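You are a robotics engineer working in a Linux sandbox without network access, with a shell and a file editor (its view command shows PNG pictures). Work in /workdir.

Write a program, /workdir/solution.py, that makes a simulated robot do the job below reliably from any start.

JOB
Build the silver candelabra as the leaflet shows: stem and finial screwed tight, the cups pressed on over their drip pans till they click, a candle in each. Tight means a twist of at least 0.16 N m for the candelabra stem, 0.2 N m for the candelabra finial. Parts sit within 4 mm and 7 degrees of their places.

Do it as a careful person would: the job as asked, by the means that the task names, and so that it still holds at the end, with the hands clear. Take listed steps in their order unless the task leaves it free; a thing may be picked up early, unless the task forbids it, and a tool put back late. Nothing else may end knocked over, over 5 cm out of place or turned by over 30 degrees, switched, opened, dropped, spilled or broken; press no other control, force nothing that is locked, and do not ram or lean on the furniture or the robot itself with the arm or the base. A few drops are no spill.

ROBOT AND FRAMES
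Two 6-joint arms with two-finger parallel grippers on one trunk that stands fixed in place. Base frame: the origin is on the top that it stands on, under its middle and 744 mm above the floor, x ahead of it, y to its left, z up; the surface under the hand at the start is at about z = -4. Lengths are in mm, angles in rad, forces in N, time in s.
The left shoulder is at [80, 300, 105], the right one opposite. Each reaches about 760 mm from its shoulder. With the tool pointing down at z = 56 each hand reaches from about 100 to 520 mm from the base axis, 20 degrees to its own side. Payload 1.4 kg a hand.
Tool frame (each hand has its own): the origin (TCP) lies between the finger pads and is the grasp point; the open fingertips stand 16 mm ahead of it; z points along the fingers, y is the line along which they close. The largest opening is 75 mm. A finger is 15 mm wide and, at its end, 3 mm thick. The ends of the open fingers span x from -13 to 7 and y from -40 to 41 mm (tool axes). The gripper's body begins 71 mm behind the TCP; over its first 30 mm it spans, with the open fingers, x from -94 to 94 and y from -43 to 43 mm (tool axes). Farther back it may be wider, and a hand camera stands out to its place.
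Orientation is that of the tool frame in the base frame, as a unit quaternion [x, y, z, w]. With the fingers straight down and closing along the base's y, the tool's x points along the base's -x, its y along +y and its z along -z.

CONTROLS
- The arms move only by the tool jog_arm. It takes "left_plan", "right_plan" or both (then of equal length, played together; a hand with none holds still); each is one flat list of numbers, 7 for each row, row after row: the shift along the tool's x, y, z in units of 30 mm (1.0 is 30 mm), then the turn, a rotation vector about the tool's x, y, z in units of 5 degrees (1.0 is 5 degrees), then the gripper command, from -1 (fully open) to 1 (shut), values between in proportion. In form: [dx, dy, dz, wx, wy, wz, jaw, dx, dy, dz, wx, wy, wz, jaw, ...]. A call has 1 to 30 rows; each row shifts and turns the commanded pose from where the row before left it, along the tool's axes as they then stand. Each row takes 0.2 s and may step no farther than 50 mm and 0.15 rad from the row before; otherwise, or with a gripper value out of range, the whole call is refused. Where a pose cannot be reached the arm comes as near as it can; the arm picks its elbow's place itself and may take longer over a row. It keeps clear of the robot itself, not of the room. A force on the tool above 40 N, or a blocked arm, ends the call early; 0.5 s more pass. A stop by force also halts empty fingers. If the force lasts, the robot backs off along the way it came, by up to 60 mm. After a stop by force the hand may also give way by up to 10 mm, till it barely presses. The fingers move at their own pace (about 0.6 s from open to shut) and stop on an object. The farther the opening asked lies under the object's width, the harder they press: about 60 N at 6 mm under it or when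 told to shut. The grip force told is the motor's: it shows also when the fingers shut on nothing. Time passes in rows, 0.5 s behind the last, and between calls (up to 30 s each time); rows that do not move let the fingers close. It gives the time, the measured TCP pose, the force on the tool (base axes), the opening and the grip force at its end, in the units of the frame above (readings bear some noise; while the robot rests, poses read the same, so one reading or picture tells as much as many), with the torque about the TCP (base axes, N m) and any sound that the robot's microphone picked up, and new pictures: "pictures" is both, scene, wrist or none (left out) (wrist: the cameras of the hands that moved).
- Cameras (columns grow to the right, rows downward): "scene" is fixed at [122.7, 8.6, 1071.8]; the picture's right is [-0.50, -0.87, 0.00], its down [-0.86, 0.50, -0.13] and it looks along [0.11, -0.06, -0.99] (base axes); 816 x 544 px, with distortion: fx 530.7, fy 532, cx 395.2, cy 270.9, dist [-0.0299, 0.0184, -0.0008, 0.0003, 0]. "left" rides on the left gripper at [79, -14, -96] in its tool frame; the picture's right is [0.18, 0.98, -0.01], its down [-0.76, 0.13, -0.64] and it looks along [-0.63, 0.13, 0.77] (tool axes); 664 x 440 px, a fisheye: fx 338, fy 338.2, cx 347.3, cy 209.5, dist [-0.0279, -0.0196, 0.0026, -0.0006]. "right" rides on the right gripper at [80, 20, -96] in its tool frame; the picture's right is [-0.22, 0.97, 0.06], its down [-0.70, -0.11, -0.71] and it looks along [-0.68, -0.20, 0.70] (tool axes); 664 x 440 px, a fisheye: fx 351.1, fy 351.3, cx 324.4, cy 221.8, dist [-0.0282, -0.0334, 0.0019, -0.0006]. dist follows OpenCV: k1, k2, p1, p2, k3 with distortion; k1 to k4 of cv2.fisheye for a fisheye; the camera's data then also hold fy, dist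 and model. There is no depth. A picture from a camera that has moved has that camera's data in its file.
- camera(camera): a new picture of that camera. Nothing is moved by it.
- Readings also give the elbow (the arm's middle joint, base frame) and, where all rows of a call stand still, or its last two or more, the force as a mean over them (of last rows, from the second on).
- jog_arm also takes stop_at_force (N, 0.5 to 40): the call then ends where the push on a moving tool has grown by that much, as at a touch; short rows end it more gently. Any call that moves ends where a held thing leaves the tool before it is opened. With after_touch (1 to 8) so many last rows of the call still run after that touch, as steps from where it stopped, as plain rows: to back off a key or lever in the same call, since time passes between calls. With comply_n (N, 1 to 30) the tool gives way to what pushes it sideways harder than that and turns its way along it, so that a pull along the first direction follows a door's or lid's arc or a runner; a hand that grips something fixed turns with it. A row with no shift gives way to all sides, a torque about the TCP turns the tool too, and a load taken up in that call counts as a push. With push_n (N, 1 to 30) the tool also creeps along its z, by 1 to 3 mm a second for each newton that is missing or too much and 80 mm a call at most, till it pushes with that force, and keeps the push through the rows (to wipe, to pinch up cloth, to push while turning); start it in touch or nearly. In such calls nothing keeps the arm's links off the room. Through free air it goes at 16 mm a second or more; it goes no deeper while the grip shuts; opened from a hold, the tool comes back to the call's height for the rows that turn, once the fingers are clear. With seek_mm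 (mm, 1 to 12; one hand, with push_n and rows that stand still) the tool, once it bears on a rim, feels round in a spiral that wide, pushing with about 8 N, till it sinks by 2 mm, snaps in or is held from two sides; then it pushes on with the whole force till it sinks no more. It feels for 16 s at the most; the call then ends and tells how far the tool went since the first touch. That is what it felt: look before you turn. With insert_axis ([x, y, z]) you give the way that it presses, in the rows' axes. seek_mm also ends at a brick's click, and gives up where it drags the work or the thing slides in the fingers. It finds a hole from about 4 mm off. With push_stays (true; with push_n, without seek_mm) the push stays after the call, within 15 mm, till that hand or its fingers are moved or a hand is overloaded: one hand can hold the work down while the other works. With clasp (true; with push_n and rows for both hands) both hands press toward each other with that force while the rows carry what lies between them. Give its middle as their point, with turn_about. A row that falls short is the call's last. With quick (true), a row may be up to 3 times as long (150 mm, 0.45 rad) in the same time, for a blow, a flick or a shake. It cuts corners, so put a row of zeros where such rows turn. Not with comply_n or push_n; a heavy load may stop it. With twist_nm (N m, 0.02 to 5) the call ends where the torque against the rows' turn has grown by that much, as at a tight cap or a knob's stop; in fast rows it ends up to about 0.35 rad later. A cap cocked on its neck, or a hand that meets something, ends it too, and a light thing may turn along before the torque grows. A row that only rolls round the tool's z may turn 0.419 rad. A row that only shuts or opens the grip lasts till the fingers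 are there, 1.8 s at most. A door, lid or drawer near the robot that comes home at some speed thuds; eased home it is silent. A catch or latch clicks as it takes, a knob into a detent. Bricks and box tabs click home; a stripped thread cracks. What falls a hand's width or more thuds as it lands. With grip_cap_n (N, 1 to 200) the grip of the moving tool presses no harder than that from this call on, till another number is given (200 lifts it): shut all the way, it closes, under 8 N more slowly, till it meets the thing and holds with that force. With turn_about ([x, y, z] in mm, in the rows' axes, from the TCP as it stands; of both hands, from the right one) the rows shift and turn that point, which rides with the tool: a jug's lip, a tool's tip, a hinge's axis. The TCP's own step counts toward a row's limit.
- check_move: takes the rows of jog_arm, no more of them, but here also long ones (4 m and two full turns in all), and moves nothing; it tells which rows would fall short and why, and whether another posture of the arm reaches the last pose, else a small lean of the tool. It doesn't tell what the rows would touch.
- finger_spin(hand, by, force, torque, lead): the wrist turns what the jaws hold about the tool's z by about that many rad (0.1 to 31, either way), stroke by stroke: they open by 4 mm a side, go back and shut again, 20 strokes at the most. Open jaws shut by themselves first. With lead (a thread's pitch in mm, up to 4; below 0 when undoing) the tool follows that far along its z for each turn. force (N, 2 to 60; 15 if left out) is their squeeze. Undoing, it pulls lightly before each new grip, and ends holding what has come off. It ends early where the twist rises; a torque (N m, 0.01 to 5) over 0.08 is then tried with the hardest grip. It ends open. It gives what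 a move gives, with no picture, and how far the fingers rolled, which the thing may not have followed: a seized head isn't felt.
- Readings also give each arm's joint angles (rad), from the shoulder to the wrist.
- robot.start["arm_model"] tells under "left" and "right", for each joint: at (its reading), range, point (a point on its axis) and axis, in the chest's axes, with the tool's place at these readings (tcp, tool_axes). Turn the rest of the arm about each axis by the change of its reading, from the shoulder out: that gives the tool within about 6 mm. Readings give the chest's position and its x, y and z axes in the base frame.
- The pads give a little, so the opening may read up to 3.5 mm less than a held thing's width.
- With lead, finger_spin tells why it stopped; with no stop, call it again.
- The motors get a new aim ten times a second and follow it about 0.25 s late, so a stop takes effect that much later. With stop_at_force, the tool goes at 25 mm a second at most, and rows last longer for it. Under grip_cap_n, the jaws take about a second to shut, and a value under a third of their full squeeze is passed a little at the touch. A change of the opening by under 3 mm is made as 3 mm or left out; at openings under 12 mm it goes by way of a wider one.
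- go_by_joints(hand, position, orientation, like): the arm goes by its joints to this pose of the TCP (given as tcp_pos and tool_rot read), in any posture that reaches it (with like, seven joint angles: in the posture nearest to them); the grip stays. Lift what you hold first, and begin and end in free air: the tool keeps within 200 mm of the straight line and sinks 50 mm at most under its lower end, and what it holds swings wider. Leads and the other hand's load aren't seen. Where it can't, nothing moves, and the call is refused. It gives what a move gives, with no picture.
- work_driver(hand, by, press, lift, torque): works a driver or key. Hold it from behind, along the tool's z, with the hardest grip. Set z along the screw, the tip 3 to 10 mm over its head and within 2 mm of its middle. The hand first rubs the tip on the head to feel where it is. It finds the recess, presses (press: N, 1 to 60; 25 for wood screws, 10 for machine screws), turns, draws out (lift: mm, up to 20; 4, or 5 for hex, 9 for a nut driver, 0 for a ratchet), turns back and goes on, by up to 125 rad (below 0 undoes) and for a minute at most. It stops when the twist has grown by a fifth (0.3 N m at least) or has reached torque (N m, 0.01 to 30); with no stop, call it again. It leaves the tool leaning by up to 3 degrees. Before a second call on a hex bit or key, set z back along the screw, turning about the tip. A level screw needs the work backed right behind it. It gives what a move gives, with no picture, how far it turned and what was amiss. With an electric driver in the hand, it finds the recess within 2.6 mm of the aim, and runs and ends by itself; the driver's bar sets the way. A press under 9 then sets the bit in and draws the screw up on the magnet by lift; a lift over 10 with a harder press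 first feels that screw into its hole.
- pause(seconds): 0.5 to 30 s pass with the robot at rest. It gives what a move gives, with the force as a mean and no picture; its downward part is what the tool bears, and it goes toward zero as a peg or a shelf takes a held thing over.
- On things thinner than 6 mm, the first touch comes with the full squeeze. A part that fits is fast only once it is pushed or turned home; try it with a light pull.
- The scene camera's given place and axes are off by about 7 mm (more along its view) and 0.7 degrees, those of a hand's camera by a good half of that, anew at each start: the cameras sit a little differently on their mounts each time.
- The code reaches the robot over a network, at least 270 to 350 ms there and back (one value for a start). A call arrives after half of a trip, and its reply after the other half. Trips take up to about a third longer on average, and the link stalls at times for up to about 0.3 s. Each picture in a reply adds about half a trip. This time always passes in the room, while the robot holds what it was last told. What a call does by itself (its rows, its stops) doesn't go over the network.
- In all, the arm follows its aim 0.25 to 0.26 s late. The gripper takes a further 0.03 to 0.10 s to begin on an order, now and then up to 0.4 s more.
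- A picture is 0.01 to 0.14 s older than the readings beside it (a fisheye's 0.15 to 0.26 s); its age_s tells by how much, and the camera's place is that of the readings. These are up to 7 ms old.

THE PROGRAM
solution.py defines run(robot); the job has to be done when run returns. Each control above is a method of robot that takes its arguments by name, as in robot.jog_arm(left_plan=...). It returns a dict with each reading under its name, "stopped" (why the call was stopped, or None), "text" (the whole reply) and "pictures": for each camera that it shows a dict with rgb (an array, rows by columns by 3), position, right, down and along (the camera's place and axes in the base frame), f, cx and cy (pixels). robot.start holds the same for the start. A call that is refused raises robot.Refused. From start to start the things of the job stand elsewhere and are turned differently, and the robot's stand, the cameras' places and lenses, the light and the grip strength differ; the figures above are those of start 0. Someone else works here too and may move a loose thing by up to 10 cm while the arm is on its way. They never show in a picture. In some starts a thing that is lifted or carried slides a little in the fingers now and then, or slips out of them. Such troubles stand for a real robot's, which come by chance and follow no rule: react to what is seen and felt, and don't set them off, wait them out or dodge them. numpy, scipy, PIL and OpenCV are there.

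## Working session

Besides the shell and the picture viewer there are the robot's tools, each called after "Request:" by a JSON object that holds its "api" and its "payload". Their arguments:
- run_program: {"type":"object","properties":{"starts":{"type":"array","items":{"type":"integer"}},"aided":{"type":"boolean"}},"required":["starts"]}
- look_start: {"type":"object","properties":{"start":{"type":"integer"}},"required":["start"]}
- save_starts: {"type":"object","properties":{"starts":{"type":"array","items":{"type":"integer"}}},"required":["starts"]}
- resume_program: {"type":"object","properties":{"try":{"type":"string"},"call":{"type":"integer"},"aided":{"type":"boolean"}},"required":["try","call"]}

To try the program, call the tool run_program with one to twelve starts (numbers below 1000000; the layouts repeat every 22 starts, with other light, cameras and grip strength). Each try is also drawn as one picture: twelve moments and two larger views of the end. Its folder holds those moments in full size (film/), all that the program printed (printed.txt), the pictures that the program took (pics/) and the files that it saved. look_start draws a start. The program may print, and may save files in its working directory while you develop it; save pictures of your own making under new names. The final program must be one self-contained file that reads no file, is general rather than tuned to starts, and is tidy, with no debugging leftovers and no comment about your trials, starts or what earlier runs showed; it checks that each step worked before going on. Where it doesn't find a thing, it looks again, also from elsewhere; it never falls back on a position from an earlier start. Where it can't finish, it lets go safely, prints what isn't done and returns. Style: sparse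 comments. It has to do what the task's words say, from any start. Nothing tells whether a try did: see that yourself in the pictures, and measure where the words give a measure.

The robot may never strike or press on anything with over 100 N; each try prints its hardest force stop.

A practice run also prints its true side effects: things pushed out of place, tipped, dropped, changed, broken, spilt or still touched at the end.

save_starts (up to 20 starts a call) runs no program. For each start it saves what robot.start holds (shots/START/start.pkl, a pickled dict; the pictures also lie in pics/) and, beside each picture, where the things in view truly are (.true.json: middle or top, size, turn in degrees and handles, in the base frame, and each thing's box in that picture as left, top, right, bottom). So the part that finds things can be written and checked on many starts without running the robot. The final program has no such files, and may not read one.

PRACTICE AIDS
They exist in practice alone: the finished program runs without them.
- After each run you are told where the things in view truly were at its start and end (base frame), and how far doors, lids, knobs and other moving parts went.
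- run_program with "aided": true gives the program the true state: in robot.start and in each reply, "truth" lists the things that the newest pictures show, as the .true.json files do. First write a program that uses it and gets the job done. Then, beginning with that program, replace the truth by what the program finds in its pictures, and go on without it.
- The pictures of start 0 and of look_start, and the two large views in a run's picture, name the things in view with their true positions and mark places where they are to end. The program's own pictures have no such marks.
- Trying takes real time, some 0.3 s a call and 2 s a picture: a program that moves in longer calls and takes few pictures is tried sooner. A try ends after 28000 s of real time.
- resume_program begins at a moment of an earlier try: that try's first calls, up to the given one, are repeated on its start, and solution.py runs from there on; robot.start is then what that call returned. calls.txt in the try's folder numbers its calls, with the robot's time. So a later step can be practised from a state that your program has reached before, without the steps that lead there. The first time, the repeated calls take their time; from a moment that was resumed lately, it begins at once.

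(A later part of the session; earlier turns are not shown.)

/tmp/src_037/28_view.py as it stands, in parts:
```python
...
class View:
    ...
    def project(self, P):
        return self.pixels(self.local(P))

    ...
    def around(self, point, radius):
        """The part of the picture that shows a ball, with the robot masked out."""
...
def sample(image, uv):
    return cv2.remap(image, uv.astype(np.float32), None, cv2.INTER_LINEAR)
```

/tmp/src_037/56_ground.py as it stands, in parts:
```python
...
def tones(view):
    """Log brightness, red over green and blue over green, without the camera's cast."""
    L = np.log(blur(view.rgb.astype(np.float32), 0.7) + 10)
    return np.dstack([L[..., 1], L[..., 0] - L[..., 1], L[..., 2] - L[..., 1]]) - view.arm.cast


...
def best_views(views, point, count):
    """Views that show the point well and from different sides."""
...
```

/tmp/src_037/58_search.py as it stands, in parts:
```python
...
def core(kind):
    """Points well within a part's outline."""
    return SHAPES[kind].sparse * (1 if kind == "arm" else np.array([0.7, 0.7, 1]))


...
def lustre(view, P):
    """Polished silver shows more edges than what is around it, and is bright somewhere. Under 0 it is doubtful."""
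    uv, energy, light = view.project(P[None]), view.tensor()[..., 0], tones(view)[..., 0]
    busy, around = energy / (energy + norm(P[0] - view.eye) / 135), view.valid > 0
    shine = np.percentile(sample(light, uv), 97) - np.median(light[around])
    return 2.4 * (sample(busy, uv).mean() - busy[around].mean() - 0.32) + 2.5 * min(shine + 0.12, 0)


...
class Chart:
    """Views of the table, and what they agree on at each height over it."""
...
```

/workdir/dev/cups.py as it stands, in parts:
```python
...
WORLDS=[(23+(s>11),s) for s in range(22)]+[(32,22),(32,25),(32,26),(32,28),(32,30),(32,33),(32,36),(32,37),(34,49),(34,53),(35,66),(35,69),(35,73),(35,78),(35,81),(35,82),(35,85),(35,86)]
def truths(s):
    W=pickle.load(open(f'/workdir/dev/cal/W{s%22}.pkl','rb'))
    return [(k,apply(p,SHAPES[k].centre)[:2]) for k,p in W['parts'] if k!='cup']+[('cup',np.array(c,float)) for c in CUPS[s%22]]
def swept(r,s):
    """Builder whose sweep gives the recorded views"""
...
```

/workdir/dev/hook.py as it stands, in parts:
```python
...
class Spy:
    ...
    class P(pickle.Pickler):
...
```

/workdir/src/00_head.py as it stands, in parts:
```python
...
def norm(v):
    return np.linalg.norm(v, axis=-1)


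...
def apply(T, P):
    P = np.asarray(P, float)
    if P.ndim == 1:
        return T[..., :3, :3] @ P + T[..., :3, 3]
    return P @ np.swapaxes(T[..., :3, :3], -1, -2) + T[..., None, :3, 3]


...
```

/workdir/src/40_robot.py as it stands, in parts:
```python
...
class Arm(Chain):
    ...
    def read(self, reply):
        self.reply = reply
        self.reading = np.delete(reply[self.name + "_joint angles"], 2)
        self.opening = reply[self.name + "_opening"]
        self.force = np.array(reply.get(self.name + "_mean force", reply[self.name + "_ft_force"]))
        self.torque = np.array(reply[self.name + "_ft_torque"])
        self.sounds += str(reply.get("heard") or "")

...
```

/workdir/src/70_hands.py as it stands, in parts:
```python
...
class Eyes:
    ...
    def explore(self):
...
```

```bash
cd /workdir && cat src/80_joining.py
```

```text
# ---------------------------------------------------------------- putting parts together

# For each kind: where it sits on its host, how deep it goes in, how far above its place
# it comes to rest by itself, the height of its lower end, and whether that end is a peg.
JOINTS = {"stem": ((0, 0, 34), 13.5, 5.5, 0, False),
          "hub": ((0, 0, 85), 18.7, 0, 0, False),
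          "finial": ((0, 0, 22), 12.5, 7.5, 0, False),
          "arm": ((SOCKET_RADIUS, 0, 22), 19.8, 0, -19.8, True),
          "pan": ((ARM_SPAN, 0, 23.5), 16.2, 0, 0, False),
          "cup": ((ARM_SPAN, 0, 25.8), 13.9, 2, 0, False),
          "candle": ((0, 0, 20), 18, 0, 0, True)}
HOVER, PITCH, DROOP, HARDEST_PRESS = 22.0, 1.25, 2.2 * DEG, 32
TIGHT = {"stem": 0.16, "finial": 0.2}


class Seat:
    def __init__(self, kind, host, turn=0.0):
        place, self.depth, self.proud, end, self.peg = JOINTS[kind]
        self.kind, self.host, self.tip = kind, host, end * UP
        self.offset = frame(about(2, turn)) @ frame(p=place)
        self.catch = 9 if kind == "pan" else min(3.5, (self.depth - self.proud) / 2)

    @property
    def pose(self):
        return self.host.pose @ self.offset

    @property
    def mouth(self):
        return apply(self.pose, self.tip + self.depth * UP)

    @property
    def lift(self):
        """Where the part waits before it goes in; the arms keep away from the finial."""
        return self.pose[:3, :3] @ [8 * (self.kind == "arm"), 0, self.depth + HOVER + 12 * (self.kind == "hub")]

    def ghost(self):
        part = Part(self.kind, self.pose)
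        part.seat, part.placed = self, True
        return part

    def miss(self, pose):
        """Where the part's lower end is, seen from where it belongs."""
        return apply(inv(self.pose) @ pose, self.tip) - self.tip

    def holds(self, pose):
        miss, askew = self.miss(pose), tilt(inv(self.pose) @ pose)
        return norm(miss[:2]) < 3 and miss[2] < self.proud + 3 and askew < (6 + self.proud) * DEG

    def take(self, part):
        """Books the part as placed, in the nearest pose that it can have here."""
        own = inv(self.pose) @ part.pose
        if self.kind == "arm":
            own = frame(about(2, heading(apply(own, (ARM_SPAN, 0, 15)))) @ about(1, DROOP))
        else:
            own = frame(about(2, heading(own[:, 0])), np.clip(own[2, 3], 0, self.proud) * UP)
        part.placed, part.seat, part.pose = True, self, self.pose @ own


class Fitter(Hands):
    turned_back = 0.0

    def awkwardness(self, arm, seat, tools):
        """The cost of tool poses whose camera does not see the joint well, or that cannot press a cup home."""
        shape, tools = tools.shape[:-2], tools.reshape(-1, 4, 4)
        eyes, others = apply(tools, arm.mount[:3, 3]) + seat.depth * UP, [p for p in self.built() if p.top > seat.mouth[2] + 8]
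        gap = self.room.sight(seat.mouth, eyes, [p for p in others if p is not seat.host and p.seat is not seat])
        cost = np.clip((6 - gap) / 3, 0, 3) + 3 * np.maximum(-unit(eyes - seat.mouth)[:, 2] - 0.1, 0)
        for k, q in enumerate(arm.inverse(tools)) if seat.kind == "cup" else ():
            if play(q) > 0:
                aim = arm.aim_for(q, np.zeros(6), -HARDEST_PRESS * UP)
                unfit = not np.abs(arm.inverse(arm.forward(aim)) - aim).max() < 1e-3
                cost[k] += min(crowding(elbow_room(arm, aim[None], 27)[0]), 5) + 5 * unfit + 20 * max(-play(aim), 0) + 3 * norm((aim - q)[4:])
        return cost.reshape(shape)

    def anchor(self, views, seat, doubt=1.0, others=()):
        """Corrects where the views' hands are thought to be by where they see the seat. Returns the views that see it."""
        built = self.built()
        near = [p for p in built if p is seat.host or p.shape.distance(apply(inv(p.pose), [seat.mouth]))[0] < 20]
        groups = [[p, *self.resting_on(p)] for p in built if p.kind == "arm"]

        def match(views, group, free, centre, start=np.eye(4)):
            hiding = [*others, *(p.body for p in built if p not in group)]
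            return fit(views, [p.body for p in group], start, free, hiding, centre, thin=1 + len(group) // 4)

        def align(view, group, shift, point, yaw=0.0):
            free = np.c_[freedom([shift, shift, shift / 2], 0.3, between(UP, unit(point - view.eye))), freedom(0, [0, 0, yaw])]
            change, score = match([view], group, free, point)
            if score > 0.12:
                view.pose = shifted(view.pose, point - apply(change, point))
                view.arm.correct(point - apply(change, point))
            return score

        def swivel(group, starts):
            middle, free = group[0].pose[:3, 3], freedom(0.8, [0.4, 0.4, 2.5])
            tries = [match(views, group, free, middle, turned(np.eye(4), about(2, start * DEG), middle)) for start in starts]
            score, turn = max((score / (1 + abs(start) / 60), heading(change[:, 0])) for start, (change, score) in zip(starts, tries))
            return turned(np.eye(4), about(2, turn * (abs(turn) > DEG and score > 0.14)), middle)

        for view in views:
            align(view, built, 3 * doubt, np.r_[built[0].pose[:2, 3], seat.mouth[2]], 2.5 * bool(groups))
        if groups:
            self.shift_all(swivel(built, [0]))
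        for group in groups:
            if seat.host in group:
                change = swivel(group, [0, -6, 6])
                for part in group:
                    part.pose = change @ part.pose
        return [view for view in views if align(view, near, 1.5, seat.mouth) > 0.14]

    def shift_all(self, change):
        self.turned_back += heading(change[:, 0])
        for part in self.built():
            part.pose = change @ part.pose

    def refit(self, views, free):
        """Finds the whole candelabra again after it may have shifted."""
        built = self.built()
        change, score = fit(views, [p.body for p in built], np.eye(4), free, centre=built[0].pose[:3, 3])
        self.shift_all(change)
        return score

    def watch(self, arm, seat, watched):
        """Brings the other hand's camera to where it sees the joint from a new side."""
        helper, focus = arm.other, seat.mouth
        tool = seat.pose @ frame(p=seat.depth * UP) @ inv(arm.hold)
        own = unit(apply(tool, arm.mount[:3, 3]) - focus)
        seated = seat.pose @ inv(arm.hold)
        arm.next_postures = [q for q in arm.inverse(np.array([seated, seated @ BACK])) if play(q) > -0.5]

        def rate(eyes):
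            way = unit(eyes - focus)
            stale = sum(np.maximum(0.7 - norm(way - old), 0) for old in watched)
            return norm(eyes - focus) / 150 + 4 * (way @ own) ** 4 + 4 * (way[:, 2] - 0.5) ** 2 + 3 * stale

        Q, eyes, cost = (a[:60] for a in self.room.viewpoints(helper, focus, rate))
        if not len(Q):
            return None
        points = np.vstack([apply(tool @ arm.hold, arm.part.shape.sparse), apply(seat.host.pose, seat.host.shape.sparse)])
        weights = np.exp(-norm(points - focus) / 20)
        bodies = [*hand_bodies(tool, arm.opening), (Balls(*arm_balls(arm, arm.joints())), np.eye(4)),
                  *(p.body for p in self.built() if p is not seat.host)]
        hidden = [np.average(concealed(points, eye, bodies + hand_bodies(helper.forward(q), helper.opening), 3),
                             weights=weights) for q, eye in zip(Q, eyes)]
        for k in np.argsort(cost + 8 * np.array(hidden))[:3]:
            with contextlib.suppress(Blocked):
                self.move(helper, Q[k])
                watched.append(unit(eyes[k] - focus))
                return helper

    def gauge(self, arm, helper, seat, doubt=1.0):
        """Measures the held part against its seat."""
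        views = [self.look(a) for a in (arm, helper) if a]
        seeing = self.anchor(views, seat, doubt, [(arm.part.shape, arm.pose() @ arm.hold)])
        if not seeing:
            raise Lost(seat.host, seat.host.centre)
        self.find_hold(arm, views if views[-1] in seeing else views[:1], doubt)

    def engage(self, arm, helper, seat, tried):
        """Lands the part tilted a little short of the mouth and slides it till its edge catches."""
        def tool(aside, height, leaning):
            where = seat.tip + aside + (seat.depth + height) * UP
            lean = rotation(np.cross(UP, way) * (7 if seat.peg else -7) * DEG * leaning)
            return seat.pose @ frame(lean, where) @ frame(p=-seat.tip) @ inv(arm.hold)

        def tip():
            return apply(arm.hold, seat.tip)

        def here():
            return seat.miss(arm.pose() @ arm.hold) - seat.depth * UP

        def go(path, push):
            arm.follow(arm.towards(path, tip()), push, tip(), rest=1)

        ways = []
        for turn in (-45, 45, 0, -90, 90) if seat.kind == "arm" else range(0, 360, 45):
            way = about(2, turn * DEG)[:, 0]
            Q = arm.inverse(np.array([tool(-3 * way, 4, 1), tool(4 * way, -5, 1)]))
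            cost = strain(Q).max()
            if cost < 99:
                cost += crowding(self.room.clearance(arm, Q, arm.opening, self.built()).min() - 0.5)
            ways.append((cost + sum((way @ old + 0.2) ** 2 for old in tried) + len(ways) / 100, way))
        way = min(ways, key=first)[1]
        tried.append(way)

        short, push = -(2.2 + 0.3 * len(tried)), 1.3 + 0.5 * len(tried)
        for height in (24, 3.5) if seat.kind == "hub" and len(tried) == 1 else (3.5,):
            start = tool(short * way * (seat.kind != "hub"), height, 1)
            path = arm.line(start, 5, point=tip())
            arm.follow(path)
            arm.learn(path[-1])
            arm.trim(start, tip(), (2, 2, 2, 3, 3, 3), 2)
        self.gauge(arm, helper, seat, 0.6)
        arm.trim(tool(short * way, 3, 1), tip())
        self.report(arm, seat, "start")
        for depth in (2, 4, 6):
            go([tool(short * way, h, 1) for h in np.linspace(here()[2], -depth, 5)[1:]], [0, 0, 0.5, 1.2])
            if here()[2] < 0.7:
                break
        self.report(arm, seat, "landed")
        level = min(1 - depth, here()[2])
        for steps in (np.linspace(short, 1.5, 5), (2.5, 3.5), (4.5, 5.5), (6.5, 7.5)):
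            if here()[2] < -max(seat.catch, 3.5) or here() @ way > 1 + len(tried) / 2:
                break
            go([tool(s * way, level, 1) for s in steps], push)
            self.report(arm, seat, "slid")
        aside, height = here() * [1, 1, 0], here()[2]
        aside *= min(1, 3 / norm(aside))
        go([tool(aside + 2 * (1 - t) * way, height - 1 - 3 * t, 1 - t) for t in np.linspace(0, 1, 7)[1:]], push + 0.2)
        self.report(arm, seat, "upright")
        return here()[2] < -min(2.8, seat.catch) and norm(here()[:2]) < 9

    def sink(self, arm, seat, push):
        """Pushes the engaged part down, rocking it where it sticks. Returns how high it stays."""
        rocking, miss = 0, seat.miss(arm.pose() @ arm.hold)
        for _ in range(12):
            before = miss[2]
            step = np.clip(before - seat.proud + 1, 1, 3 if rocking else 7)
            self.rock(arm, seat.pose @ frame(p=miss), seat.tip, step, 2 * rocking, push + rocking)
            self.report(arm, seat, f"sink {rocking}")
            miss = seat.miss(arm.pose() @ arm.hold)
            rocking = 0 if miss[2] < before - 1.2 else rocking + 1
            if miss[2] < -4 or norm(miss[:2]) > 7 or rocking > 2 * (miss[2] > seat.proud + 1.5 and seat.kind != "pan"):
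                break
        return miss[2]

    def clicked(self):
        """Tells if there has been a click since the last asking."""
        sounds = "".join(arm.sounds for arm in self.arms)
        for arm in self.arms:
            arm.sounds = ""
        return "snap" in sounds or "click" in sounds

    def send_home(self, arm, helper, seat):
        """Pushes the engaged part down and tells if it is in."""
        for push in (3, 5):
            felt = self.sink(arm, seat, push)
            self.gauge(arm, helper, seat)
            self.report(arm, seat, "seen")
            miss, askew = seat.miss(arm.part.pose), tilt(inv(seat.pose) @ arm.part.pose)
            leeway, height = 5.5 if seat.peg else 6.5 if seat.kind == "cup" else 11, (felt + 2 * miss[2]) / 3
            if askew > 15 * DEG or norm(miss[:2]) > leeway or miss[2] < -leeway or height > seat.depth - seat.catch:
                return False
            if height < seat.proud + 2.5:
                break
        return height < (seat.depth + seat.proud) / 2

    def insert(self, arm, seat, expected):
        """Brings the held part to its seat, puts it in and lets go."""
        part, tried, watched = arm.part, [], []

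        def check_hold(cost):
            if cost > min(expected + 4 + 3 * part.moves, 25):
                raise Failed(f"the {part.kind} sits badly in the fingers")

        arm.correct(-arm.correction)
        check_hold(self.turn_for(arm, seat.pose, seat.lift, functools.partial(self.awkwardness, arm, seat)))
        self.reach(arm, shifted(seat.pose, seat.lift) @ inv(arm.hold))
        helper = self.watch(arm, seat, watched)
        self.clicked()
        self.gauge(arm, helper, seat)
        for _ in range(6):
            check_hold(hold_costs(self.room, arm, part, seat.pose, seat.lift, holds=inv(arm.hold)[None, None]).min() - 2)
            if self.engage(arm, helper, seat, tried) and self.send_home(arm, helper, seat):
                if part.kind != "cup":
                    break
                part.fast, helper = self.clicked() or self.press(arm, seat), None
                if part.fast or part.presses > 1:
                    break
            arm.follow(arm.line(shifted(arm.pose(), (seat.depth + 6 - seat.miss(arm.pose() @ arm.hold)[2]) * UP), 4), rest=0)
            if helper is None or len(tried) % 2 == 0:
                helper = self.watch(arm, seat, watched)
                self.gauge(arm, helper, seat)
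        else:
            raise Failed(f"the {part.kind} does not go in")
        self.let_go(arm)
        self.check_seat(part, seat, [self.look(a) for a in (arm, helper) if a])

    def check_seat(self, part, seat, views):
        """Sees how the part has come to sit."""
        part.placed, part.pose = False, seat.pose @ frame(p=(not part.fast) * seat.proud * UP)
        views = self.anchor(views, seat, 1, [part.body]) or views
        pose, score = fit(views, *part.body, freedom([0.7, 0.7, 3], [2.5, 2.5, 3]), self.neighbours(part), seat.tip)
        sight = unit(part.centre - views[0].eye) * (len(views) == 1)
        part.pose = shifted(pose, -np.clip((pose - part.pose)[:3, 3] @ sight, -2.5, 2.5) * sight)
        if score < 0.7 * PLAIN[part.kind]:
            raise Lost(part, part.centre)
        if not (part.fast or seat.holds(part.pose)):
            raise Failed(f"the {part.kind} does not sit right")
        seat.take(part)

    def grip_for_turning(self, part):
        """The arm, the grasp and the widest range of headings through which it can turn the part."""
        grasps, options = GRASPS[part.kind], []
        for arm, k in itertools.product(self.arms, range(grasps.proper.sum())):
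            turns = heading(part.centre - arm.base) - np.arange(-180, 180, 5) * DEG
            tools = frame(about(2, turns), part.seat.pose[:3, 3] + 3 * UP) @ grasps.poses[k, 0]
            Q = arm.inverse(tools)
            good = strain(Q) < 0.6
            if good.any():
                good[good] = self.room.clearance(arm, Q[good], grasps.width[k] + 14) > 1
            for run, in ndimage.find_objects(ndimage.label(good)[0]):
                span = np.arange(run.start, run.stop)[max(0, (run.stop - run.start - 36) // 2):][:36]
                if len(span) > 5 and strain(arm.inverse(tools[span[len(span) // 2]] @ BACK)) < 3:
                    options.append((len(span) - 4 * grasps.cost[k], arm, k, turns[span[:-1]]))
        if not options:
            raise Stuck(f"no hand can turn the {part.kind}")
        return max(options, key=first)[1:]

    def approach(self, arm, tool, seat):
        """Brings the empty hand to a pose near the seat, and finds the seat from there."""
        self.park(arm.other)
        self.reach(arm, tool)
        if not self.anchor([self.look(arm)], seat):
            raise Lost(seat.host, seat.host.centre)

    def screw(self, part):
        """Turns the part stroke by stroke till it is snug, then slowly till the twist is enough."""
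        arm, k, turns = self.grip_for_turning(part)
        grasps, seat, half = GRASPS[part.kind], part.seat, len(turns) // 2
        height, now, snug, twists = np.clip(seat.miss(part.pose)[2], 0, 8), turns[half], False, []

        def tool(turn):
            return frame(about(2, turn), seat.pose[:3, 3] + height * UP) @ grasps.poses[k, 0]

        def swing(start, end, push=0.0, rest=0, **options):
            arm.follow(arm.rows_through(arm.inverse(tool(np.linspace(start, end, 14)))), push, rest=rest, **options)

        arm.jaw = grasps.width[k] + 14
        self.approach(arm, tool(now) @ BACK, seat)
        arm.follow(arm.line(tool(now), 10), rest=0)
        for _ in range(int(10 * 2 * np.pi / np.ptp(turns)) + 5):
            stroke = turns[max(0, half - 4):half + 5] if snug else turns
            swing(now, stroke[0])
            arm.settle()
            arm.grip(0, 200)
            if abs(arm.opening - grasps.width[k]) > 4:
                self.let_go(arm, grasps.width[k] + 20)
                raise Lost(part, part.centre)
            if snug:
                felt = [0]
                for start, end in zip(stroke, stroke[1:]):
                    if np.mean(felt[-2:]) < 0.42:
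                        swing(start, end, rest=1)
                        felt.append(arm.torque[2])
                twists.append(np.max(np.add(felt[1:], felt[:-1])) / 2)
                snug = twists[-1] > 0.15
                self.report(arm, seat, f"felt {felt}")
            else:
                try:
                    swing(turns[0], turns[-1], 1.5, twist_nm=min(0.22 + 0.04 * len(twists), 0.34))
                    snug = arm.torque[2] > 0.25
                except Blocked:
                    snug = "torque" in (arm.reply["stopped"] or "")
            now = turns[np.argmin(norm(arm.inverse(tool(turns)) - arm.joints()))]
            self.report(arm, seat, f"stroke {(stroke[0] - now) / DEG:.0f}")
            height = max(0, height - (stroke[0] - now) / (2 * np.pi) * PITCH) * (not snug)
            arm.grip(grasps.width[k] + 14)
            if not arm.aim_known:
                arm.settle()
            part.fast = bool(twists) and twists[-1] > max(TIGHT[part.kind] + 0.06, 0.44 - 0.06 * len(twists))
            if part.fast:
                break
        swing(now, turns[half])
        arm.follow(arm.line(tool(turns[half]) @ BACK, 10))
        part.pose, view = seat.pose, self.look(arm)
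        self.refit([view], freedom([3, 3, 0], [0, 0, 10 * (part.kind == "finial")]))
        self.check_seat(part, seat, [view])
        part.fast &= seat.miss(part.pose)[2] < 0.6 * seat.proud
        if not part.fast:
            raise Failed(f"the {part.kind} is not tight")
        part.pose, self.turned_back = seat.pose, 0.0

    def drag(self, site):
        """Slides the foot over the table by its stem, pushing just as hard as it takes."""
        (foot, stem), options = self.built(), []
        shift = (site - foot.centre) * [1, 1, 0]
        for arm in self.arms:
            cost = sum(hold_costs(self.room, arm, stem, shifted(stem.pose, t * shift), 50 * unit(shift), GRASPS["stem"].proper)
                       for t in (0, 0.5, 1))
            options.append((cost.min(), arm, np.unravel_index(cost.argmin(), cost.shape)))
        cost, arm, grasp = min(options, key=first)
        if cost == np.inf:
            raise Failed("no hand can shift the foot")
        self.take_hold(arm, stem, grasp)
        start, way, push, gone, stem.fast = arm.pose(), unit(shift), 3.0, 0.0, False
        with contextlib.suppress(Failed):
            for _ in range(30):
                if gone < norm(shift) - 6:
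                    ahead = min(gone + 16, norm(shift))
                    arm.follow(arm.line(shifted(start, ahead * way), 5), push, way=way)
                    gone = (arm.pose() - start)[:3, 3] @ way
                    push = np.clip(push + (ahead - gone) / 10, 0, 20)
                    self.report(arm, None, f"drag {gone} {push}")
        self.shift_all(frame(p=difference(start, arm.pose())[:3] * [1, 1, 0]))
        self.let_go(arm, arm.width + 30)

    def press(self, arm, seat):
        """Pushes the held cup down ever harder. Tells if it clicked."""
        self.park(arm.other)
        pose, force, done = seat.pose @ frame(p=seat.miss(arm.pose() @ arm.hold)), 4, False
        arm.part.presses += 1
        try:
            while not done and force < HARDEST_PRESS and arm.opening > arm.width - 3:
                self.rock(arm, pose @ frame(p=(0.08 * force, 0, -0.17 * force)), seat.tip, 1, 2 * (force > 10), (force, force + 4))
                force, done = force + 4, self.clicked()
                self.report(arm, seat, f"press {force}")
            self.rock(arm, pose, seat.tip, 0, 0, (force, force / 2))
            self.rock(arm, pose, seat.tip, 0, 0, (force / 2, 1))
        except Blocked:
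            arm.settle()
        return done or self.clicked()

    def press_again(self, cup):
        grasps, seat, options = GRASPS["cup"], cup.seat, []
        for arm in self.arms:
            cost = hold_costs(self.room, arm, cup, cup.pose, 0 * UP, grasps.proper)
            cost += self.awkwardness(arm, seat, cup.pose @ grasps.poses[grasps.proper]) + cup.presses * self.room.rng.random(cost.shape)
            options.append((cost.min(), arm, np.unravel_index(cost.argmin(), cost.shape)))
        cost, arm, grasp = min(options, key=first)
        if cost == np.inf:
            raise Stuck("no hand can press the cup")
        self.take_hold(arm, cup, grasp)
        cup.fast = self.press(arm, seat)
        self.let_go(arm)
        self.check_seat(cup, seat, [self.look(arm)])
```

```bash
cd /workdir && cat src/90_planning.py
```

```text
# ---------------------------------------------------------------- planning

HOSTS = {"stem": "foot", "hub": "stem", "finial": "hub", "arm": "hub", "pan": "arm", "cup": "arm", "candle": "cup"}
STAGE = {kind: k for k, kind in enumerate(["foot", *HOSTS])}
STEADY = {"arm": [80, -80], "cup": [0, 77], "pan": [0], "candle": [0]}


def seats_for(kind, parts, hub_turn=0.0):
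    """The seats for that kind, each with the part that sits in it."""
    turns = np.arange(4) * np.pi / 2 if kind == "arm" else [hub_turn * (kind == "hub")]
    seats = [Seat(kind, host, turn) for host in parts if host.placed and host.kind == HOSTS[kind] for turn in turns]
    return [(seat, next((p for p in parts if p.kind == kind and norm(seat.miss(p.pose) * [1, 1, 0.4]) < 14), None)) for seat in seats]


def steady(kind):
    """Some of the poses in which a part can be left lying or standing."""
    poses = resting(kind)[0]
    angles = np.round(np.arctan2(poses[:, 2, 1], poses[:, 2, 2]) / DEG)
    return np.vstack([poses[angles == a][::max(1, (angles == a).sum() // 12)] for a in STEADY.get(kind, RESTS[kind])])


def effort(costs):
    """Awkward holds count more than in proportion."""
    return costs + 2 * np.maximum(costs - 4, 0)


@functools.cache
def passing(giver, kind, hold):
    """For each hold of the giving hand, the cost of passing the part to that hold of the other."""
    grasps = GRASPS[kind]
    return np.float32(passing_cost(giver, grasps.poses, grasps.poses[hold, 0], grasps.width[hold]).min(1))


class Stops:
    """Poses to set a part down in on its way. Their costs are rough till they come into question."""

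    def __init__(self, room, part, poses, fees, wanted):
        self.room, self.part, self.poses, self.fees, self.wanted = room, part, poses, fees, wanted
        self.costs, self.exact = None, np.zeros(len(poses), bool)

    def cost(self, pose, roughly):
        return np.float32([hold_costs(self.room, arm, self.part, pose, 30 * UP, self.wanted, roughly=roughly).min(-1) for arm in self.room.arms])

    def best(self, source, goal):
        """The cost by way of the best stop, its pose, and the cost of each hold there."""
        if self.costs is None:
            self.costs = np.array([self.cost(pose, True) for pose in self.poses])
        while True:
            there, onward = ((effort(self.costs) + end[:, self.wanted]).min((1, 2)) for end in (source, goal))
            total = there + np.minimum(onward, HOPELESS) + self.fees
            k = total.argmin()
            if self.exact[k]:
                costs = np.full(source.shape, np.inf)
                costs[:, self.wanted] = self.costs[k]
                return total[k], self.poses[k], costs
            self.costs[k], self.exact[k] = self.cost(self.poses[k], False), True


class Builder(Fitter):
    def __init__(self, robot):
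        super().__init__(robot)
        self.grudges = {kind: np.zeros((2, len(g.cost))) for kind, g in GRASPS.items()}
        self.hub_turn, self.lane, self.sites = 0.0, [], []

    def looking_ahead(self, kind):
        """The room as it will be once all parts of that kind are on."""
        parts = self.built()
        for stage in list(HOSTS)[:STAGE[kind]]:
            parts += [seat.ghost() for seat, sitter in seats_for(stage, parts, self.hub_turn) if sitter is None]
        return self.room.imagining(parts + [p for p in self.room.parts if STAGE[p.kind] > STAGE[kind] and not p.placed])

    def pick_costs(self, part):
        grasps, racked = GRASPS[part.kind], part.kind == "arm" and tilt(part.pose) < 0.3 and part.centre[2] < 70
        lift = (130 if racked else lift_for(part)) * UP
        costs = np.array([hold_costs(self.room, arm, part, part.pose, lift) for arm in self.arms])
        others = [p for p in self.room.parts if p is not part]
        for arm, cost in zip(self.arms, costs):
            eyes = apply(part.pose @ grasps.poses[cost < np.inf] @ BACK, arm.mount[:3, 3])
            hidden = np.clip((6 - self.room.sight(part.centre + 6 * UP, eyes, others)) / 4, 0, 3)
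            cost[cost < np.inf] += hidden + 5 * np.maximum(0.45 - unit(eyes - part.centre)[:, 2], 0) * lies(part.pose)
        costs[np.argmax([norm(part.centre - arm.base) for arm in self.arms])] += 20 * racked
        return costs + (np.where(grasps.proper, 0.3, 1 + 3 * racked) * grasps.cost + self.grudges[part.kind])[..., None]

    def seat_costs(self, seat, part, wanted=True):
        grasps = GRASPS[seat.kind]
        costs, wanted = np.full((2, len(grasps.cost)), np.inf), grasps.proper & wanted
        for arm, row in zip(self.arms, costs):
            cost = hold_costs(self.room, arm, part, seat.pose, seat.lift, wanted, margin=0.09)
            cost[cost < np.inf] += self.awkwardness(arm, seat, seat.pose @ grasps.poses[wanted][cost < np.inf])
            row[wanted] = (cost + cost ** 2 / 4).min(-1)
        return costs + 0.7 * grasps.cost

    def outlook(self, hub_turn):
        """How hard the seats will be to reach with the hub turned like that."""
        @functools.cache
        def arm_cost(k, *beside):
            with self.room.imagining([p for p in self.room.parts if p not in arms] + [arms[j] for j in beside]):
                return min(self.seat_costs(arms[k].seat, arms[k], abs(GRASPS["arm"].poses[:, 0, 1, 1]) < 0.1).min(), HOPELESS)

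        self.hub_turn = hub_turn
        with self.looking_ahead("arm"):
            arms = [p for p in self.built() if p.kind == "arm"]
            total = min(sum(arm_cost(k, *sorted(j for j in order[:n] if (j - k) % 2)) for n, k in enumerate(order))
                        for order in itertools.permutations(range(4)))
        for kind in ("hub", "pan", "cup", "candle"):
            with self.looking_ahead(kind):
                total += sum(min(self.seat_costs(p.seat, p).min(), HOPELESS) for p in self.built() if p.kind == kind)
        return total

    def space(self, parts):
        """For each map cell, how far it is to the table's rim, a fixed thing or one of those parts."""
        taken = footprint(parts + self.room.fixtures, 2) | ~grown(self.ground.top, -50)
        return ndimage.distance_transform_edt(~(taken | np.kron(self.room.heights > 0, np.ones((4, 4), bool)))) * STEP

    def free_spots(self, part):
        """Spots of the table that have room for the part, each with a fee."""
        cells, space = table_grid(STEP, self.room.table), self.space([p for p in self.room.parts if p is not part])
        away = np.min([norm((cells - point)[..., :2]) for point in [self.built()[0].centre, *self.lane]], 0)
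        reaches = [norm((cells - arm.base)[..., :2]) for arm in self.arms]
        fee = (np.maximum(part.shape.radius + 45 - np.minimum(space, away - 95), 0) / 25) ** 2 + (away / 450) ** 2
        fee += np.maximum(100 - cells[..., 0], 0) / 40 + np.maximum(170 - norm(cells), 0) / 25
        spots = []
        for reach in reaches * 3 + [np.maximum(*reaches)] * 3:
            cell = np.unravel_index(np.argmin(fee + ((reach - 340) / 130) ** 2), fee.shape)
            spots.append((DETOUR + fee[cell], cells[cell]))
            fee[norm(cells - cells[cell]) < 70] += 20
        return spots

    def stops(self, part, ends):
        poses, fees = zip(*[(shifted(rest, spot), fee) for fee, spot in self.free_spots(part) for rest in steady(part.kind)])
        return Stops(self.room, part, poses, np.array(fees), np.unique([np.argsort(end, axis=1)[:, :40] for end in ends]))

    def in_lane(self, lane):
        return [p for p in self.room.parts if not p.placed and norm((apply(p.pose, p.shape.sparse) - lane[:, None])[..., :2]).min() < 76]

    def find_lane(self, worth):
        """A straight way over the table to where the seats cost less than that to reach."""
        home, space, options = self.built()[0].centre, self.space([]), [(worth, [])]
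        for length, turn in itertools.product((70, 120, 180), range(-90, 91, 15)):
            shift = length * about(2, turn * DEG)[0]
            lane = np.linspace(home, home + shift, 9)[1:]
            if space[map_cell(lane)].min() > min(space[map_cell(home)], 78):
                self.shift_all(frame(p=shift))
                cost = min(map(self.outlook, np.arange(3) * np.pi / 6)) + 200 / (space[map_cell(lane[-1])] - 50)
                self.shift_all(frame(p=-shift))
                options.append((cost + DETOUR * len(self.in_lane(lane)) + self.room.rng.random(), lane))
        return min(options, key=first)[1]

    def weigh_site(self):
        """Chooses the hub's turn for where the foot stands, and a lane to move it along if that is a bad spot."""
        home, turns = self.built()[0].centre, np.arange(9) * np.pi / 18
        if not self.sites or norm(home - self.sites[-1]) > 20:
            costs = np.array([self.outlook(turn) for turn in turns])
            self.lane = self.find_lane(costs.min() + 10) if costs.min() > 15 + 8 * len(self.sites) else []
            self.hub_turn = turns[np.argmin(8 * np.log(costs) + np.log(np.roll(costs, 1) * np.roll(costs, -1)))]
            self.sites.append(home)

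    def shift_foot(self):
        """Clears the lane, or moves the foot along it."""
        for part in self.in_lane(self.lane):
            if part.moves < 3 and (picks := self.pick_costs(part)).min() < 12:
                return self.set_aside(part, picks)
        self.drag(self.lane[-1])
        self.inspect()

    def carry(self, part, picks, place, costs):
        """Takes the part to a seat or to a pose on the table."""
        grasps = GRASPS[part.kind]
        total = effort(picks) + np.minimum(costs, HOPELESS)[..., None]
        if total.min() == np.inf:
            raise Stuck(f"no hand can move the {part.kind}")
        side, *grasp = np.unravel_index(total.argmin(), total.shape)
        alike = np.exp(-4 * ((grasps.poses[:, 0] - grasps.poses[grasp[0], 0])[:, :3, :3] ** 2).sum((1, 2)))
        self.grudges[part.kind][side] += 0.3 + alike
        arm, expected = self.arms[side], costs[side, grasp[0]]
        self.pick(arm, part, tuple(grasp))
        if isinstance(place, Seat):
            self.insert(self.better_hand(arm, place), place, expected)
        else:
            self.set_down(arm, place)
        self.grudges[part.kind][:] = 0

    def better_hand(self, arm, seat):
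        """Passes the held part to the other hand if that makes it easier to seat. Returns the hand that has it."""
        cost = self.turn_for(arm, seat.pose, seat.lift, functools.partial(self.awkwardness, arm, seat))
        if cost > DETOUR:
            other, *meeting = self.meeting(arm, self.seat_costs(seat, arm.part)[self.arms.index(arm.other)])
            if other < min(cost + cost ** 2 / 4, 20):
                self.hand_over(arm, *meeting)
                return arm.other
        return arm

    def or_passed(self, kind, goal):
        """The cost of each hold, if the part may also be passed to the other hand."""
        return np.minimum(goal, [np.min([passing(arm, kind, k) + costs[k] + 1.5 for k in np.argsort(costs)[:16]], 0)
                                 for arm, costs in zip(self.arms, goal[::-1])])

    def set_down(self, arm, *poses):
        """Puts the held part down in that pose, or else as best it can."""
        def best(options):
            return min([(fee + drop / 3 + self.turn_for(arm, shifted(pose, drop * UP)), shifted(pose, drop * UP))
                        for fee, pose in options for drop in (0, 6, 14)], key=first, default=(np.inf, None))

        arm.correct(-arm.correction)
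        part, (cost, pose) = arm.part, best([(0, pose) for pose in poses])
        if cost > 14:
            spots = [(fee + 2 * self.room.rng.random(), spot) for fee, spot in self.free_spots(part)]
            rests = [(fee, shifted(rest, spot)) for fee, spot in spots for rest in steady(part.kind)]
            rests.sort(key=lambda rest: rest[0] + self.turn_for(arm, shifted(rest[1], 6 * UP), roughly=True))
            hanging = [(fee + 8, shifted(lying(part.shape, about(2, heading(spot - arm.base)) @ FLIP @ arm.hold[:3, :3]), spot))
                       for fee, spot in spots]
            pose = best(rests[:15] + hanging)[1]
        self.turn_for(arm, pose)
        self.put_down(arm, pose)

    def set_aside(self, part, picks):
        """Takes the part to a free spot where it is easy to get at."""
        ends = [effort(picks).min(-1), np.where([GRASPS[part.kind].proper] * 2, GRASPS[part.kind].cost, np.inf)]
        self.carry(part, picks, *self.stops(part, ends).best(*ends)[1:])

    def make_room(self, kind):
        """Moves a part away that would be hard to get at under the growing candelabra. Tells if it did."""
        for part in self.room.parts:
            if not part.placed and STAGE[part.kind] >= STAGE[kind] + (NEEDED[kind] == 1) and norm(part.centre - self.built()[0].centre) < 260:
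                with self.looking_ahead(part.kind):
                    later = self.pick_costs(part).min()
                if later > 4 + 4 * part.moves ** 2 and (picks := self.pick_costs(part)).min() < min(later - 3, 8):
                    self.set_aside(part, picks)
                    return True
        return False

    def unblock(self, part, cost):
        """Moves a neighbour away that keeps the hand from the part. Tells if it did."""
        near = [p for p in self.room.parts if p is not part and not p.placed and norm(p.centre - part.centre) < 220]
        near, options = sorted(near, key=lambda p: norm(p.centre - part.centre) - p.top)[:5], []
        for group in [*itertools.combinations(near, 1), *itertools.combinations(near, 2)]:
            with self.room.imagining([p for p in self.room.parts if p not in group]):
                options.append((self.pick_costs(part).min() + DETOUR * len(group), group))
        for total, group in sorted(options, key=first)[:4]:
            picks, other = min(((self.pick_costs(p), p) for p in group), key=lambda o: o[0].min())
            if total + picks.min() < min(cost, 60) - 4 * other.moves ** 2:
                self.set_aside(other, picks)
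                return True
        return False

    def next_move(self, kind):
        """The first step of the easiest way to seat all parts of that kind: a part, its next place, the costs there."""
        seats, sitters = zip(*seats_for(kind, self.room.parts, self.hub_turn))
        sources = {p: effort(self.pick_costs(p)).min(-1) for p in self.room.parts if p.kind == kind and not p.placed}
        every, others = frozenset(range(len(seats))), [p for p in self.room.parts if p.kind != kind]

        @functools.cache
        def goal(k, filled):
            with self.room.imagining(others + [seats[j].ghost() for j in filled]):
                return self.or_passed(kind, self.seat_costs(seats[k], seats[k].ghost()))

        @functools.cache
        def way(part, k, filled):
            source, end = sources[part], goal(k, filled)
            direct = ((source + end).min(), seats[k], end)
            if direct[0] <= DETOUR + source.min() + end.min():
                return direct
            cost, *stop = stops.best(source, end)
            return min(direct, (cost + 2 * part.moves ** 2, *stop), key=first)

        @functools.cache
        def plan(loose, filled):
            options = []
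            for k in every - filled if loose else ():
                for part in {sitters[k]} & loose or loose:
                    cost, *place = way(part, k, filled)
                    rest = plan(loose - {part}, filled | {k})[0]
                    hard = np.clip(sources[part].min() - 3, 0, 99)
                    options.append((min(cost, 999) * (1 + len(loose) / 50) + hard * len(loose) + rest, part, *place))
            return min(options, key=first, default=(0,))

        taken = frozenset(k for k in every if sitters[k] and sitters[k].placed)
        ends = [*sources.values(), *(goal(k, filled - {k}) for k in every for filled in (taken, every))]
        stops = self.stops(next(iter(sources)), ends)
        return plan(frozenset(sources), taken)[1:]

    def install(self, kind):
        part, place, costs = self.next_move(kind)
        picks = self.pick_costs(part)
        if not part.examined and (picks.min() > 2 or part.merit < 1.15):
            self.examine(part)
        elif picks.min() < 4 or not self.unblock(part, picks.min()):
            self.carry(part, picks, place, costs)

    def inspect(self):
        """Finds the candelabra again, and gives up the parts that are no longer on it."""
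        built = self.built()
        views = self.peek(np.mean([p.centre for p in built], 0), 3, 260, 0.6)
        if self.refit(views, freedom([4, 4, 0.5], [0, 0, 6 * (len(built) > 2)])) < 0.15:
            foot, away = built[0], norm(table_grid(STEP, 0)[..., :2] - built[0].centre[:2])
            views += self.peek(foot.centre, 3, 300)
            for found in sum(Chart(self.ground, views).search({"foot": 1}, self.room.fixtures, np.float32(away > 190)), [])[:1]:
                self.shift_all(frame(p=(found.centre - foot.centre) * [1, 1, 0]))
            self.refit(views, freedom([2, 2, 0.5], [0, 0, 20 * (len(built) > 2)]))
        for part in built[1:]:
            if fit(views, *part.body, freedom(1.5, 1.5), self.neighbours(part))[1] < 0.6 * PLAIN[part.kind]:
                self.room.parts = [p for p in self.room.parts if p not in [part, *self.resting_on(part)]]
        for kind in HOSTS:
            for seat, sitter in seats_for(kind, self.room.parts, self.hub_turn):
                if sitter is None and self.missing()[kind]:
                    self.look_into(seat, views)

    def look_into(self, seat, views):
        """Finds a lost part that has stayed in or on its seat."""
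        chart, rng, options = Chart(self.ground, []), self.room.rng, []
        chart.views = views
        for spread in np.linspace(0, 1, 14):
            turn = rotation(spread * rng.normal(0, [0.25, 0.25, 0.4]))
            part = Part(seat.kind, seat.pose @ shifted(turned(np.eye(4), turn, seat.tip), spread * rng.uniform(0, seat.depth) * UP))
            options.append((chart.merit(part, self.built()) - spread / 10, part))
        merit, part = max(options, key=first)
        if merit > 1.1:
            part.merit = merit
            self.room.parts.append(part)
            if seat.holds(part.pose):
                seat.take(part)

    def next_kind(self):
        return next((kind for kind in HOSTS if sum(p.kind == kind for p in self.built()) < NEEDED[kind]), None)

    def slack(self, next_kind):
        """A part that sits but is not fast. If the top has turned back, the finial tightens both threads again."""
        for part in self.built():
            if part.kind in ("stem", "finial", "cup") and not part.fast and part.presses < 4:
                return part
            if part.kind == "finial" and next_kind in ("arm", "pan") and self.turned_back > 12 * DEG:
                return part

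    def recover(self, trouble):
        if isinstance(trouble, Lost) and not trouble.part.placed and trouble.part in self.room.parts:
            self.room.parts.remove(trouble.part)
            self.doubt += 0.12 * (norm(table_grid(STEP, self.room.table + 15) - trouble.where) < 30)
        for arm in self.arms:
            if not arm.aim_known:
                arm.settle()
            if arm.part is None and self.room.clearance(arm, arm.joints()[None], arm.opening)[0] < 2:
                with contextlib.suppress(Blocked):
                    self.let_go(arm)
        for arm in self.arms:
            if arm.part is not None:
                self.park(arm.other)
                with contextlib.suppress(Blocked):
                    arm.follow(arm.line(shifted(arm.pose(), 25 * UP), 6))
                self.set_down(arm)
        if not isinstance(trouble, Lost) or trouble.part.placed or trouble.where[2] > self.room.table + 70:
            self.inspect()
        if any(self.missing().values()):
            self.find_again(trouble.where if isinstance(trouble, Lost) else self.built()[0].centre)

    def build(self):
        self.explore()
        if self.missing()["foot"]:
            raise Stuck("the foot is not to be found")
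        trouble, failures = None, 0
        for _ in range(150):
            try:
                if trouble:
                    self.recover(trouble)
                trouble, kind = None, self.next_kind()
                slack = self.slack(kind)
                if kind in ("stem", "hub"):
                    self.weigh_site()
                if slack:
                    (self.press_again if slack.kind == "cup" else self.screw)(slack)
                elif kind == "hub" and len(self.lane):
                    self.shift_foot()
                elif kind is None:
                    self.inspect()
                    if self.next_kind() is None:
                        return
                elif all(p.placed for p in self.room.parts if p.kind == kind):
                    failures += 8
                    raise Failed(f"a {kind} is not to be found")
                elif not self.make_room(kind):
                    self.install(kind)
            except Failed as error:
                print(error)
                trouble, failures = error, failures + 1
            if failures > 30:
                break
        raise Stuck("too much has gone wrong")

    def withdraw(self):
        for arm in self.arms:
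            with contextlib.suppress(Failed):
                if arm.part is not None:
                    self.set_down(arm)
        for arm in self.arms:
            with contextlib.suppress(Failed):
                self.park(arm)


def run(robot):
    builder = Builder(robot)
    try:
        builder.build()
        print("The candelabra is built.")
    except (Stuck, Failed, robot.Refused) as error:
        done = [p.kind for p in builder.built() if p.fast or p.kind not in ("stem", "finial", "cup")]
        left = [f"{count - done.count(kind)} {kind}" for kind, count in NEEDED.items() if done.count(kind) < count]
        print(f"Stopped, as {error}. Not done: {', '.join(left)}.")
    builder.withdraw()
```

```bash
cd /workdir && cat src/56_ground.py | sed -n 1,110p; cat dev/lib.py | cut -c1-200 | head -60
```

```text
# ---------------------------------------------------------------- telling things from the ground

STEP = 2
TONE_LOW, TONE_BIN, TONE_BINS = np.array([2.2, -0.9, -1.1]), np.array([0.06, 0.012, 0.016]), (60, 140, 130)


def tones(view):
    """Log brightness, red over green and blue over green, without the camera's cast."""
    L = np.log(blur(view.rgb.astype(np.float32), 0.7) + 10)
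    return np.dstack([L[..., 1], L[..., 0] - L[..., 1], L[..., 2] - L[..., 1]]) - view.arm.cast


def tone_bins(values):
    return np.ravel_multi_index(np.moveaxis(((values - TONE_LOW) / TONE_BIN).astype(int), -1, 0), TONE_BINS, "clip")


def from_above(view, P):
    """Where the points lie in the picture, and how well it shows them from above."""
    uv, rays = view.project(P), view.eye - P
    return uv, sample(view.usable(), uv) * np.maximum(unit(rays)[..., 2], 0) ** 2 * np.minimum(300 / norm(rays), 1.5)


def flatten(view, image, z):
    """The image as a map of the level z, and its weight."""
    uv, weight = from_above(view, table_grid(Room.CELL, z))
    fine = cv2.resize(np.dstack([uv, cv2.erode(weight, None)]).astype(np.float32), None, None, *[Room.CELL / STEP] * 2)
    return sample(image, fine[..., :2]), fine[..., 2]


def disc(diameter):
    return cv2.getStructuringElement(cv2.MORPH_ELLIPSE, (diameter // STEP | 1,) * 2)


def grown(mask, by):
    return (cv2.dilate if by > 0 else cv2.erode)(mask.astype(np.uint8), disc(2 * abs(by))) > 0


def to_map(P):
    return (P[..., :2] - Room.CORNER) / STEP - 0.5


def map_cell(P):
    return tuple(np.clip(to_map(P).round(), 0, np.array(Room.SIZE) * Room.CELL / STEP - 1).astype(int).T)


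def from_map(cells):
    return (np.asarray(cells) + 0.5) * STEP + Room.CORNER


def footprint(parts, margin):
    mask = np.zeros([int(n * Room.CELL / STEP) for n in Room.SIZE], np.uint8)
    for part in parts:
        cv2.fillConvexPoly(mask, cv2.convexHull(to_map(apply(part.pose, part.shape.sparse))[:, ::-1].round().astype(np.int32)), 1)
    return grown(mask, margin)


def rectangles(mask, z):
    """Poses and sizes of the large patches of a mask, largest first."""
    labels = ndimage.label(grown(grown(mask, -4), 4))[0]
    areas = np.bincount(labels.ravel())[1:] * STEP ** 2
    for k in np.argsort(-areas)[:(areas > 8000).sum()]:
        middle, size, angle = cv2.minAreaRect(from_map(np.argwhere(labels == k + 1)).astype(np.float32))
        yield frame(about(2, (angle + 90 * (size[0] < size[1])) * DEG), [*middle, z]), sorted(size, reverse=True)


def balance(arm, views, table):
    """Takes the camera's colour cast from the dark blue of the trays."""
    P = table_grid(Room.CELL, table)
    ahead = (np.abs(P[..., :2] - [330, 0]) < [190, 560]).all(-1)
    spots = [(tones(view), *from_above(view, P)) for view in views]
    values = np.vstack([sample(image, uv)[ahead & (weight > 0.1)] for image, uv, weight in spots])
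    light, red, blue = (values - np.percentile(values, [65, 65, 35], axis=0).diagonal()).T
    trays = values[(blue - red > 0.38) & (-1.3 < light) & (light < -0.3)]
    if len(trays):
        arm.cast += (np.median(trays, axis=0) - [0, -0.13, 0.28]) * [0, 1, 1]


def fit_trays(views, poses):
    """Which tray is which, and which way round; in doubt the racks face away from the other tray."""
    options = []
    for pose in poses:
        near = [copy.copy(view) for view in best_views(views, pose[:3, 3], 5)]
        pose = fit(near, Shape(slab(324, -114, 114, 0, 8)), pose, freedom([4, 4, 0], [0, 0, 1.5]))[0]
        outward, scored = unit(pose[:3, 3] - np.mean(poses, 0)[:3, 3]), []
        for (kind, rack), turn in itertools.product((("pan tray", -1), ("arm tray", 1)), (0, np.pi)):
            tray = Part(kind, pose @ frame(about(2, turn)))
            scored.append((evidence(near, *tray.body) + 0.015 * rack * outward @ tray.pose[:3, 1], tray))
        options.append(scored)
    choices = [c for c in itertools.product(*options) if len({tray.kind for _, tray in c}) == len(c)]
    return [tray for _, tray in max(choices, key=lambda c: sum(score for score, _ in c))]


class Ground:
    """The table, the trays and the mats: where they are and what colours they have."""

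    def __init__(self, arms, views, table):
        for arm in arms:
            balance(arm, [v for v in views if v.arm is arm], table)
        sums = 0
        for view in views:
            _, red, blue = np.moveaxis(tones(view), -1, 0)
            layers = np.dstack([grain(view, 1.2, False)[..., 0], (blue - red > 0.2) & (blue > 0.08),
                                (red < -0.14) & (blue < 0.03)])
            flat, w = flatten(view, layers, table)
            sums += np.dstack([flat, w * flat[..., 0] ** 2, w, np.ones_like(w)]) * w[..., None]
        t, blue, green, tt, ww, w = np.moveaxis(sums, -1, 0)
        # Only the grain of the table itself agrees between the views.
        agreement = blur(t * t - tt, 3) / (blur(w * w - ww, 3) + 0.02)
import sys,pickle,time,glob,os
for f in sorted(glob.glob('/workdir/src/*.py')): exec(compile(open(f).read(),f,'exec'))
np.set_printoptions(precision=2,suppress=True,linewidth=170)
_h=open('/workdir/dev/hook.py').read();exec(_h[_h.index('def overlay'):_h.index('class Spy')])
def paste(rows,out='/tmp/m.png'):
    R=[np.hstack([np.pad(i,((0,max(j.shape[0] for j in r)-i.shape[0]),(0,0),(0,0))) for i in r]) for r in rows if r]
    cv2.imwrite(out,np.vstack([np.pad(i,((0,0),(0,max(j.shape[1] for j in R)-i.shape[1]),(0,0))) for i in R]))
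def sends(run):
    o=[];f=open(sorted(glob.glob(f'/workdir/runs/{run}*/sends.pkl'))[0],'rb')
    while f.peek(1): o.append(pickle.load(f))
    return o
def loadview(path):
    d=pickle.load(open(path,'rb'));p=dict(d['pic']);p['rgb']=cv2.imdecode(p['rgb'],1)[...,::-1];v=View(p);v.d=d
    if d.get('tool') is not None:
        v.pose=d['tool']@d['mount'];v.clutter=hand_bodies(d['tool'],d['opening'])
        if 'q2' in d:
            o=Chain([h for h in SIDE if h!=d['arm']][0]);v.clutter+=hand_bodies(o.forward(d['q2']),d['o2'])+[(Balls(*arm_balls(o,d['q2'])),np.eye(4))]
    return v
def V(run,n): return loadview(glob.glob('/workdir/runs/%03d*/v%04d.pkl'%(run,n))[0])
def survey(s):
    S=pickle.load(open(f'/workdir/shots/{s}/start.pkl','rb'))
    class Rb: start=S
    H=Hands(Rb());Vs=[];T={}
    for f in sorted(glob.glob(f'/workdir/runs/02[34]_start{s}/v*.pkl')):
        v=loadview(f);v.arm=[a for a in H.arms if a.name==v.d['arm']][0];v.joints=[v.d['q'],v.d['q2']];v.openings=[v.d['opening'],v.d['o2']];Vs.append(v)
        v.clutter=robot_in(v)
        for t in v.d['truth']: T[(t['name'],tuple(np.round(np.array(t['centre'])/1)))]=t
    return H,Vs,list(T.values())
def calibrated(s):
    H,Vs,T=survey(s);z,P,A=pickle.load(open(f'/workdir/dev/cal/{s}.pkl','rb'));H.room.table=z
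    for v,p in zip(Vs,P): v.pose=p
    for a,d in zip(H.arms,A): a.offset,a.flex,a.mount,a.root=d
    for v in Vs: v.joints=[v.joints[0]+v.arm.offset,v.joints[1]+v.arm.other.offset];v.clutter=robot_in(v)
    return H,Vs,T
NAME={'foot':'candelabra foot','stem':'candelabra stem','hub':'candelabra hub','finial':'candelabra finial','arm':'candelabra arm','pan':'drip pan','cup':'candle cup','candle':'red candle'}
DEBUG=[]
exec(_h[_h.index('def restore'):_h.index('_send=Arm.send')])
def CP(run,start,n): return restore(None,glob.glob('/workdir/runs/%03d_start%d*/s%04d.pkl'%(run,start,n))[0])
```

```bash
cd /workdir && cat > dev/pn.py <<'E'
# pan candidates with features: pn.py 0|1
exec(open('/workdir/dev/lib.py').read());exec(open('/workdir/dev/cups.py').read())
_s=Chart.search;_m=Chart.merit;C=[]
def merit(self,part,others):
    m=_m(self,part,others)
    if part.kind=='pan' and m>0.8 and all(norm(part.centre-c[0])>12 for c in C):
        F=[];ims=[]
        for v in best_views(self.views,part.centre,5):
            v=v.around(part.centre,part.shape.radius+35);P=apply(part.pose,core('pan'));uv=v.project(P[None]);ok=sample(v.valid,uv)[0]>0
            if ok.sum()<20: continue
            t=tones(v);s=sample(t,uv)[0][ok];ar=np.median(t[v.valid>0],axis=0)
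            F.append([lustre(v,P[ok]),np.median(s[:,0]),np.percentile(s[:,0],90),np.median(s[:,0])-ar[0],np.percentile(s[:,0],90)-ar[0],*np.median(s[:,1:],axis=0)])
            ims.append(cv2.resize(v.rgb[...,::-1],(70,70)))
        C.append((part.centre,m,np.mean(F,0),ims[:2]))
    return m
Chart.merit=merit
Chart.search=lambda self,w,*a:_s(self,{'pan':4},*a)
out=[]
for r,s in ([(37,s) for s in (114,115,116,117,118,119,120,121,130)]+WORLDS[22:]+WORLDS[1:22:2])[int(sys.argv[1])::2]:
    C.clear();H,Vs=swept(r,s);H.explore();T=truths(s)
    for c,m,F,ims in C: out.append((s,any(k=='pan' and norm(c[:2]-t)<26 for k,t in T),c,m,F,ims))
    pickle.dump(out,open('/tmp/pn%s.pkl'%sys.argv[1],'wb'))
E
export OMP_NUM_THREADS=1; (timeout 560 python3 dev/pn.py 0 & timeout 560 python3 dev/pn.py 1; wait) 2>&1 | tail
```

```text
(no output)
```

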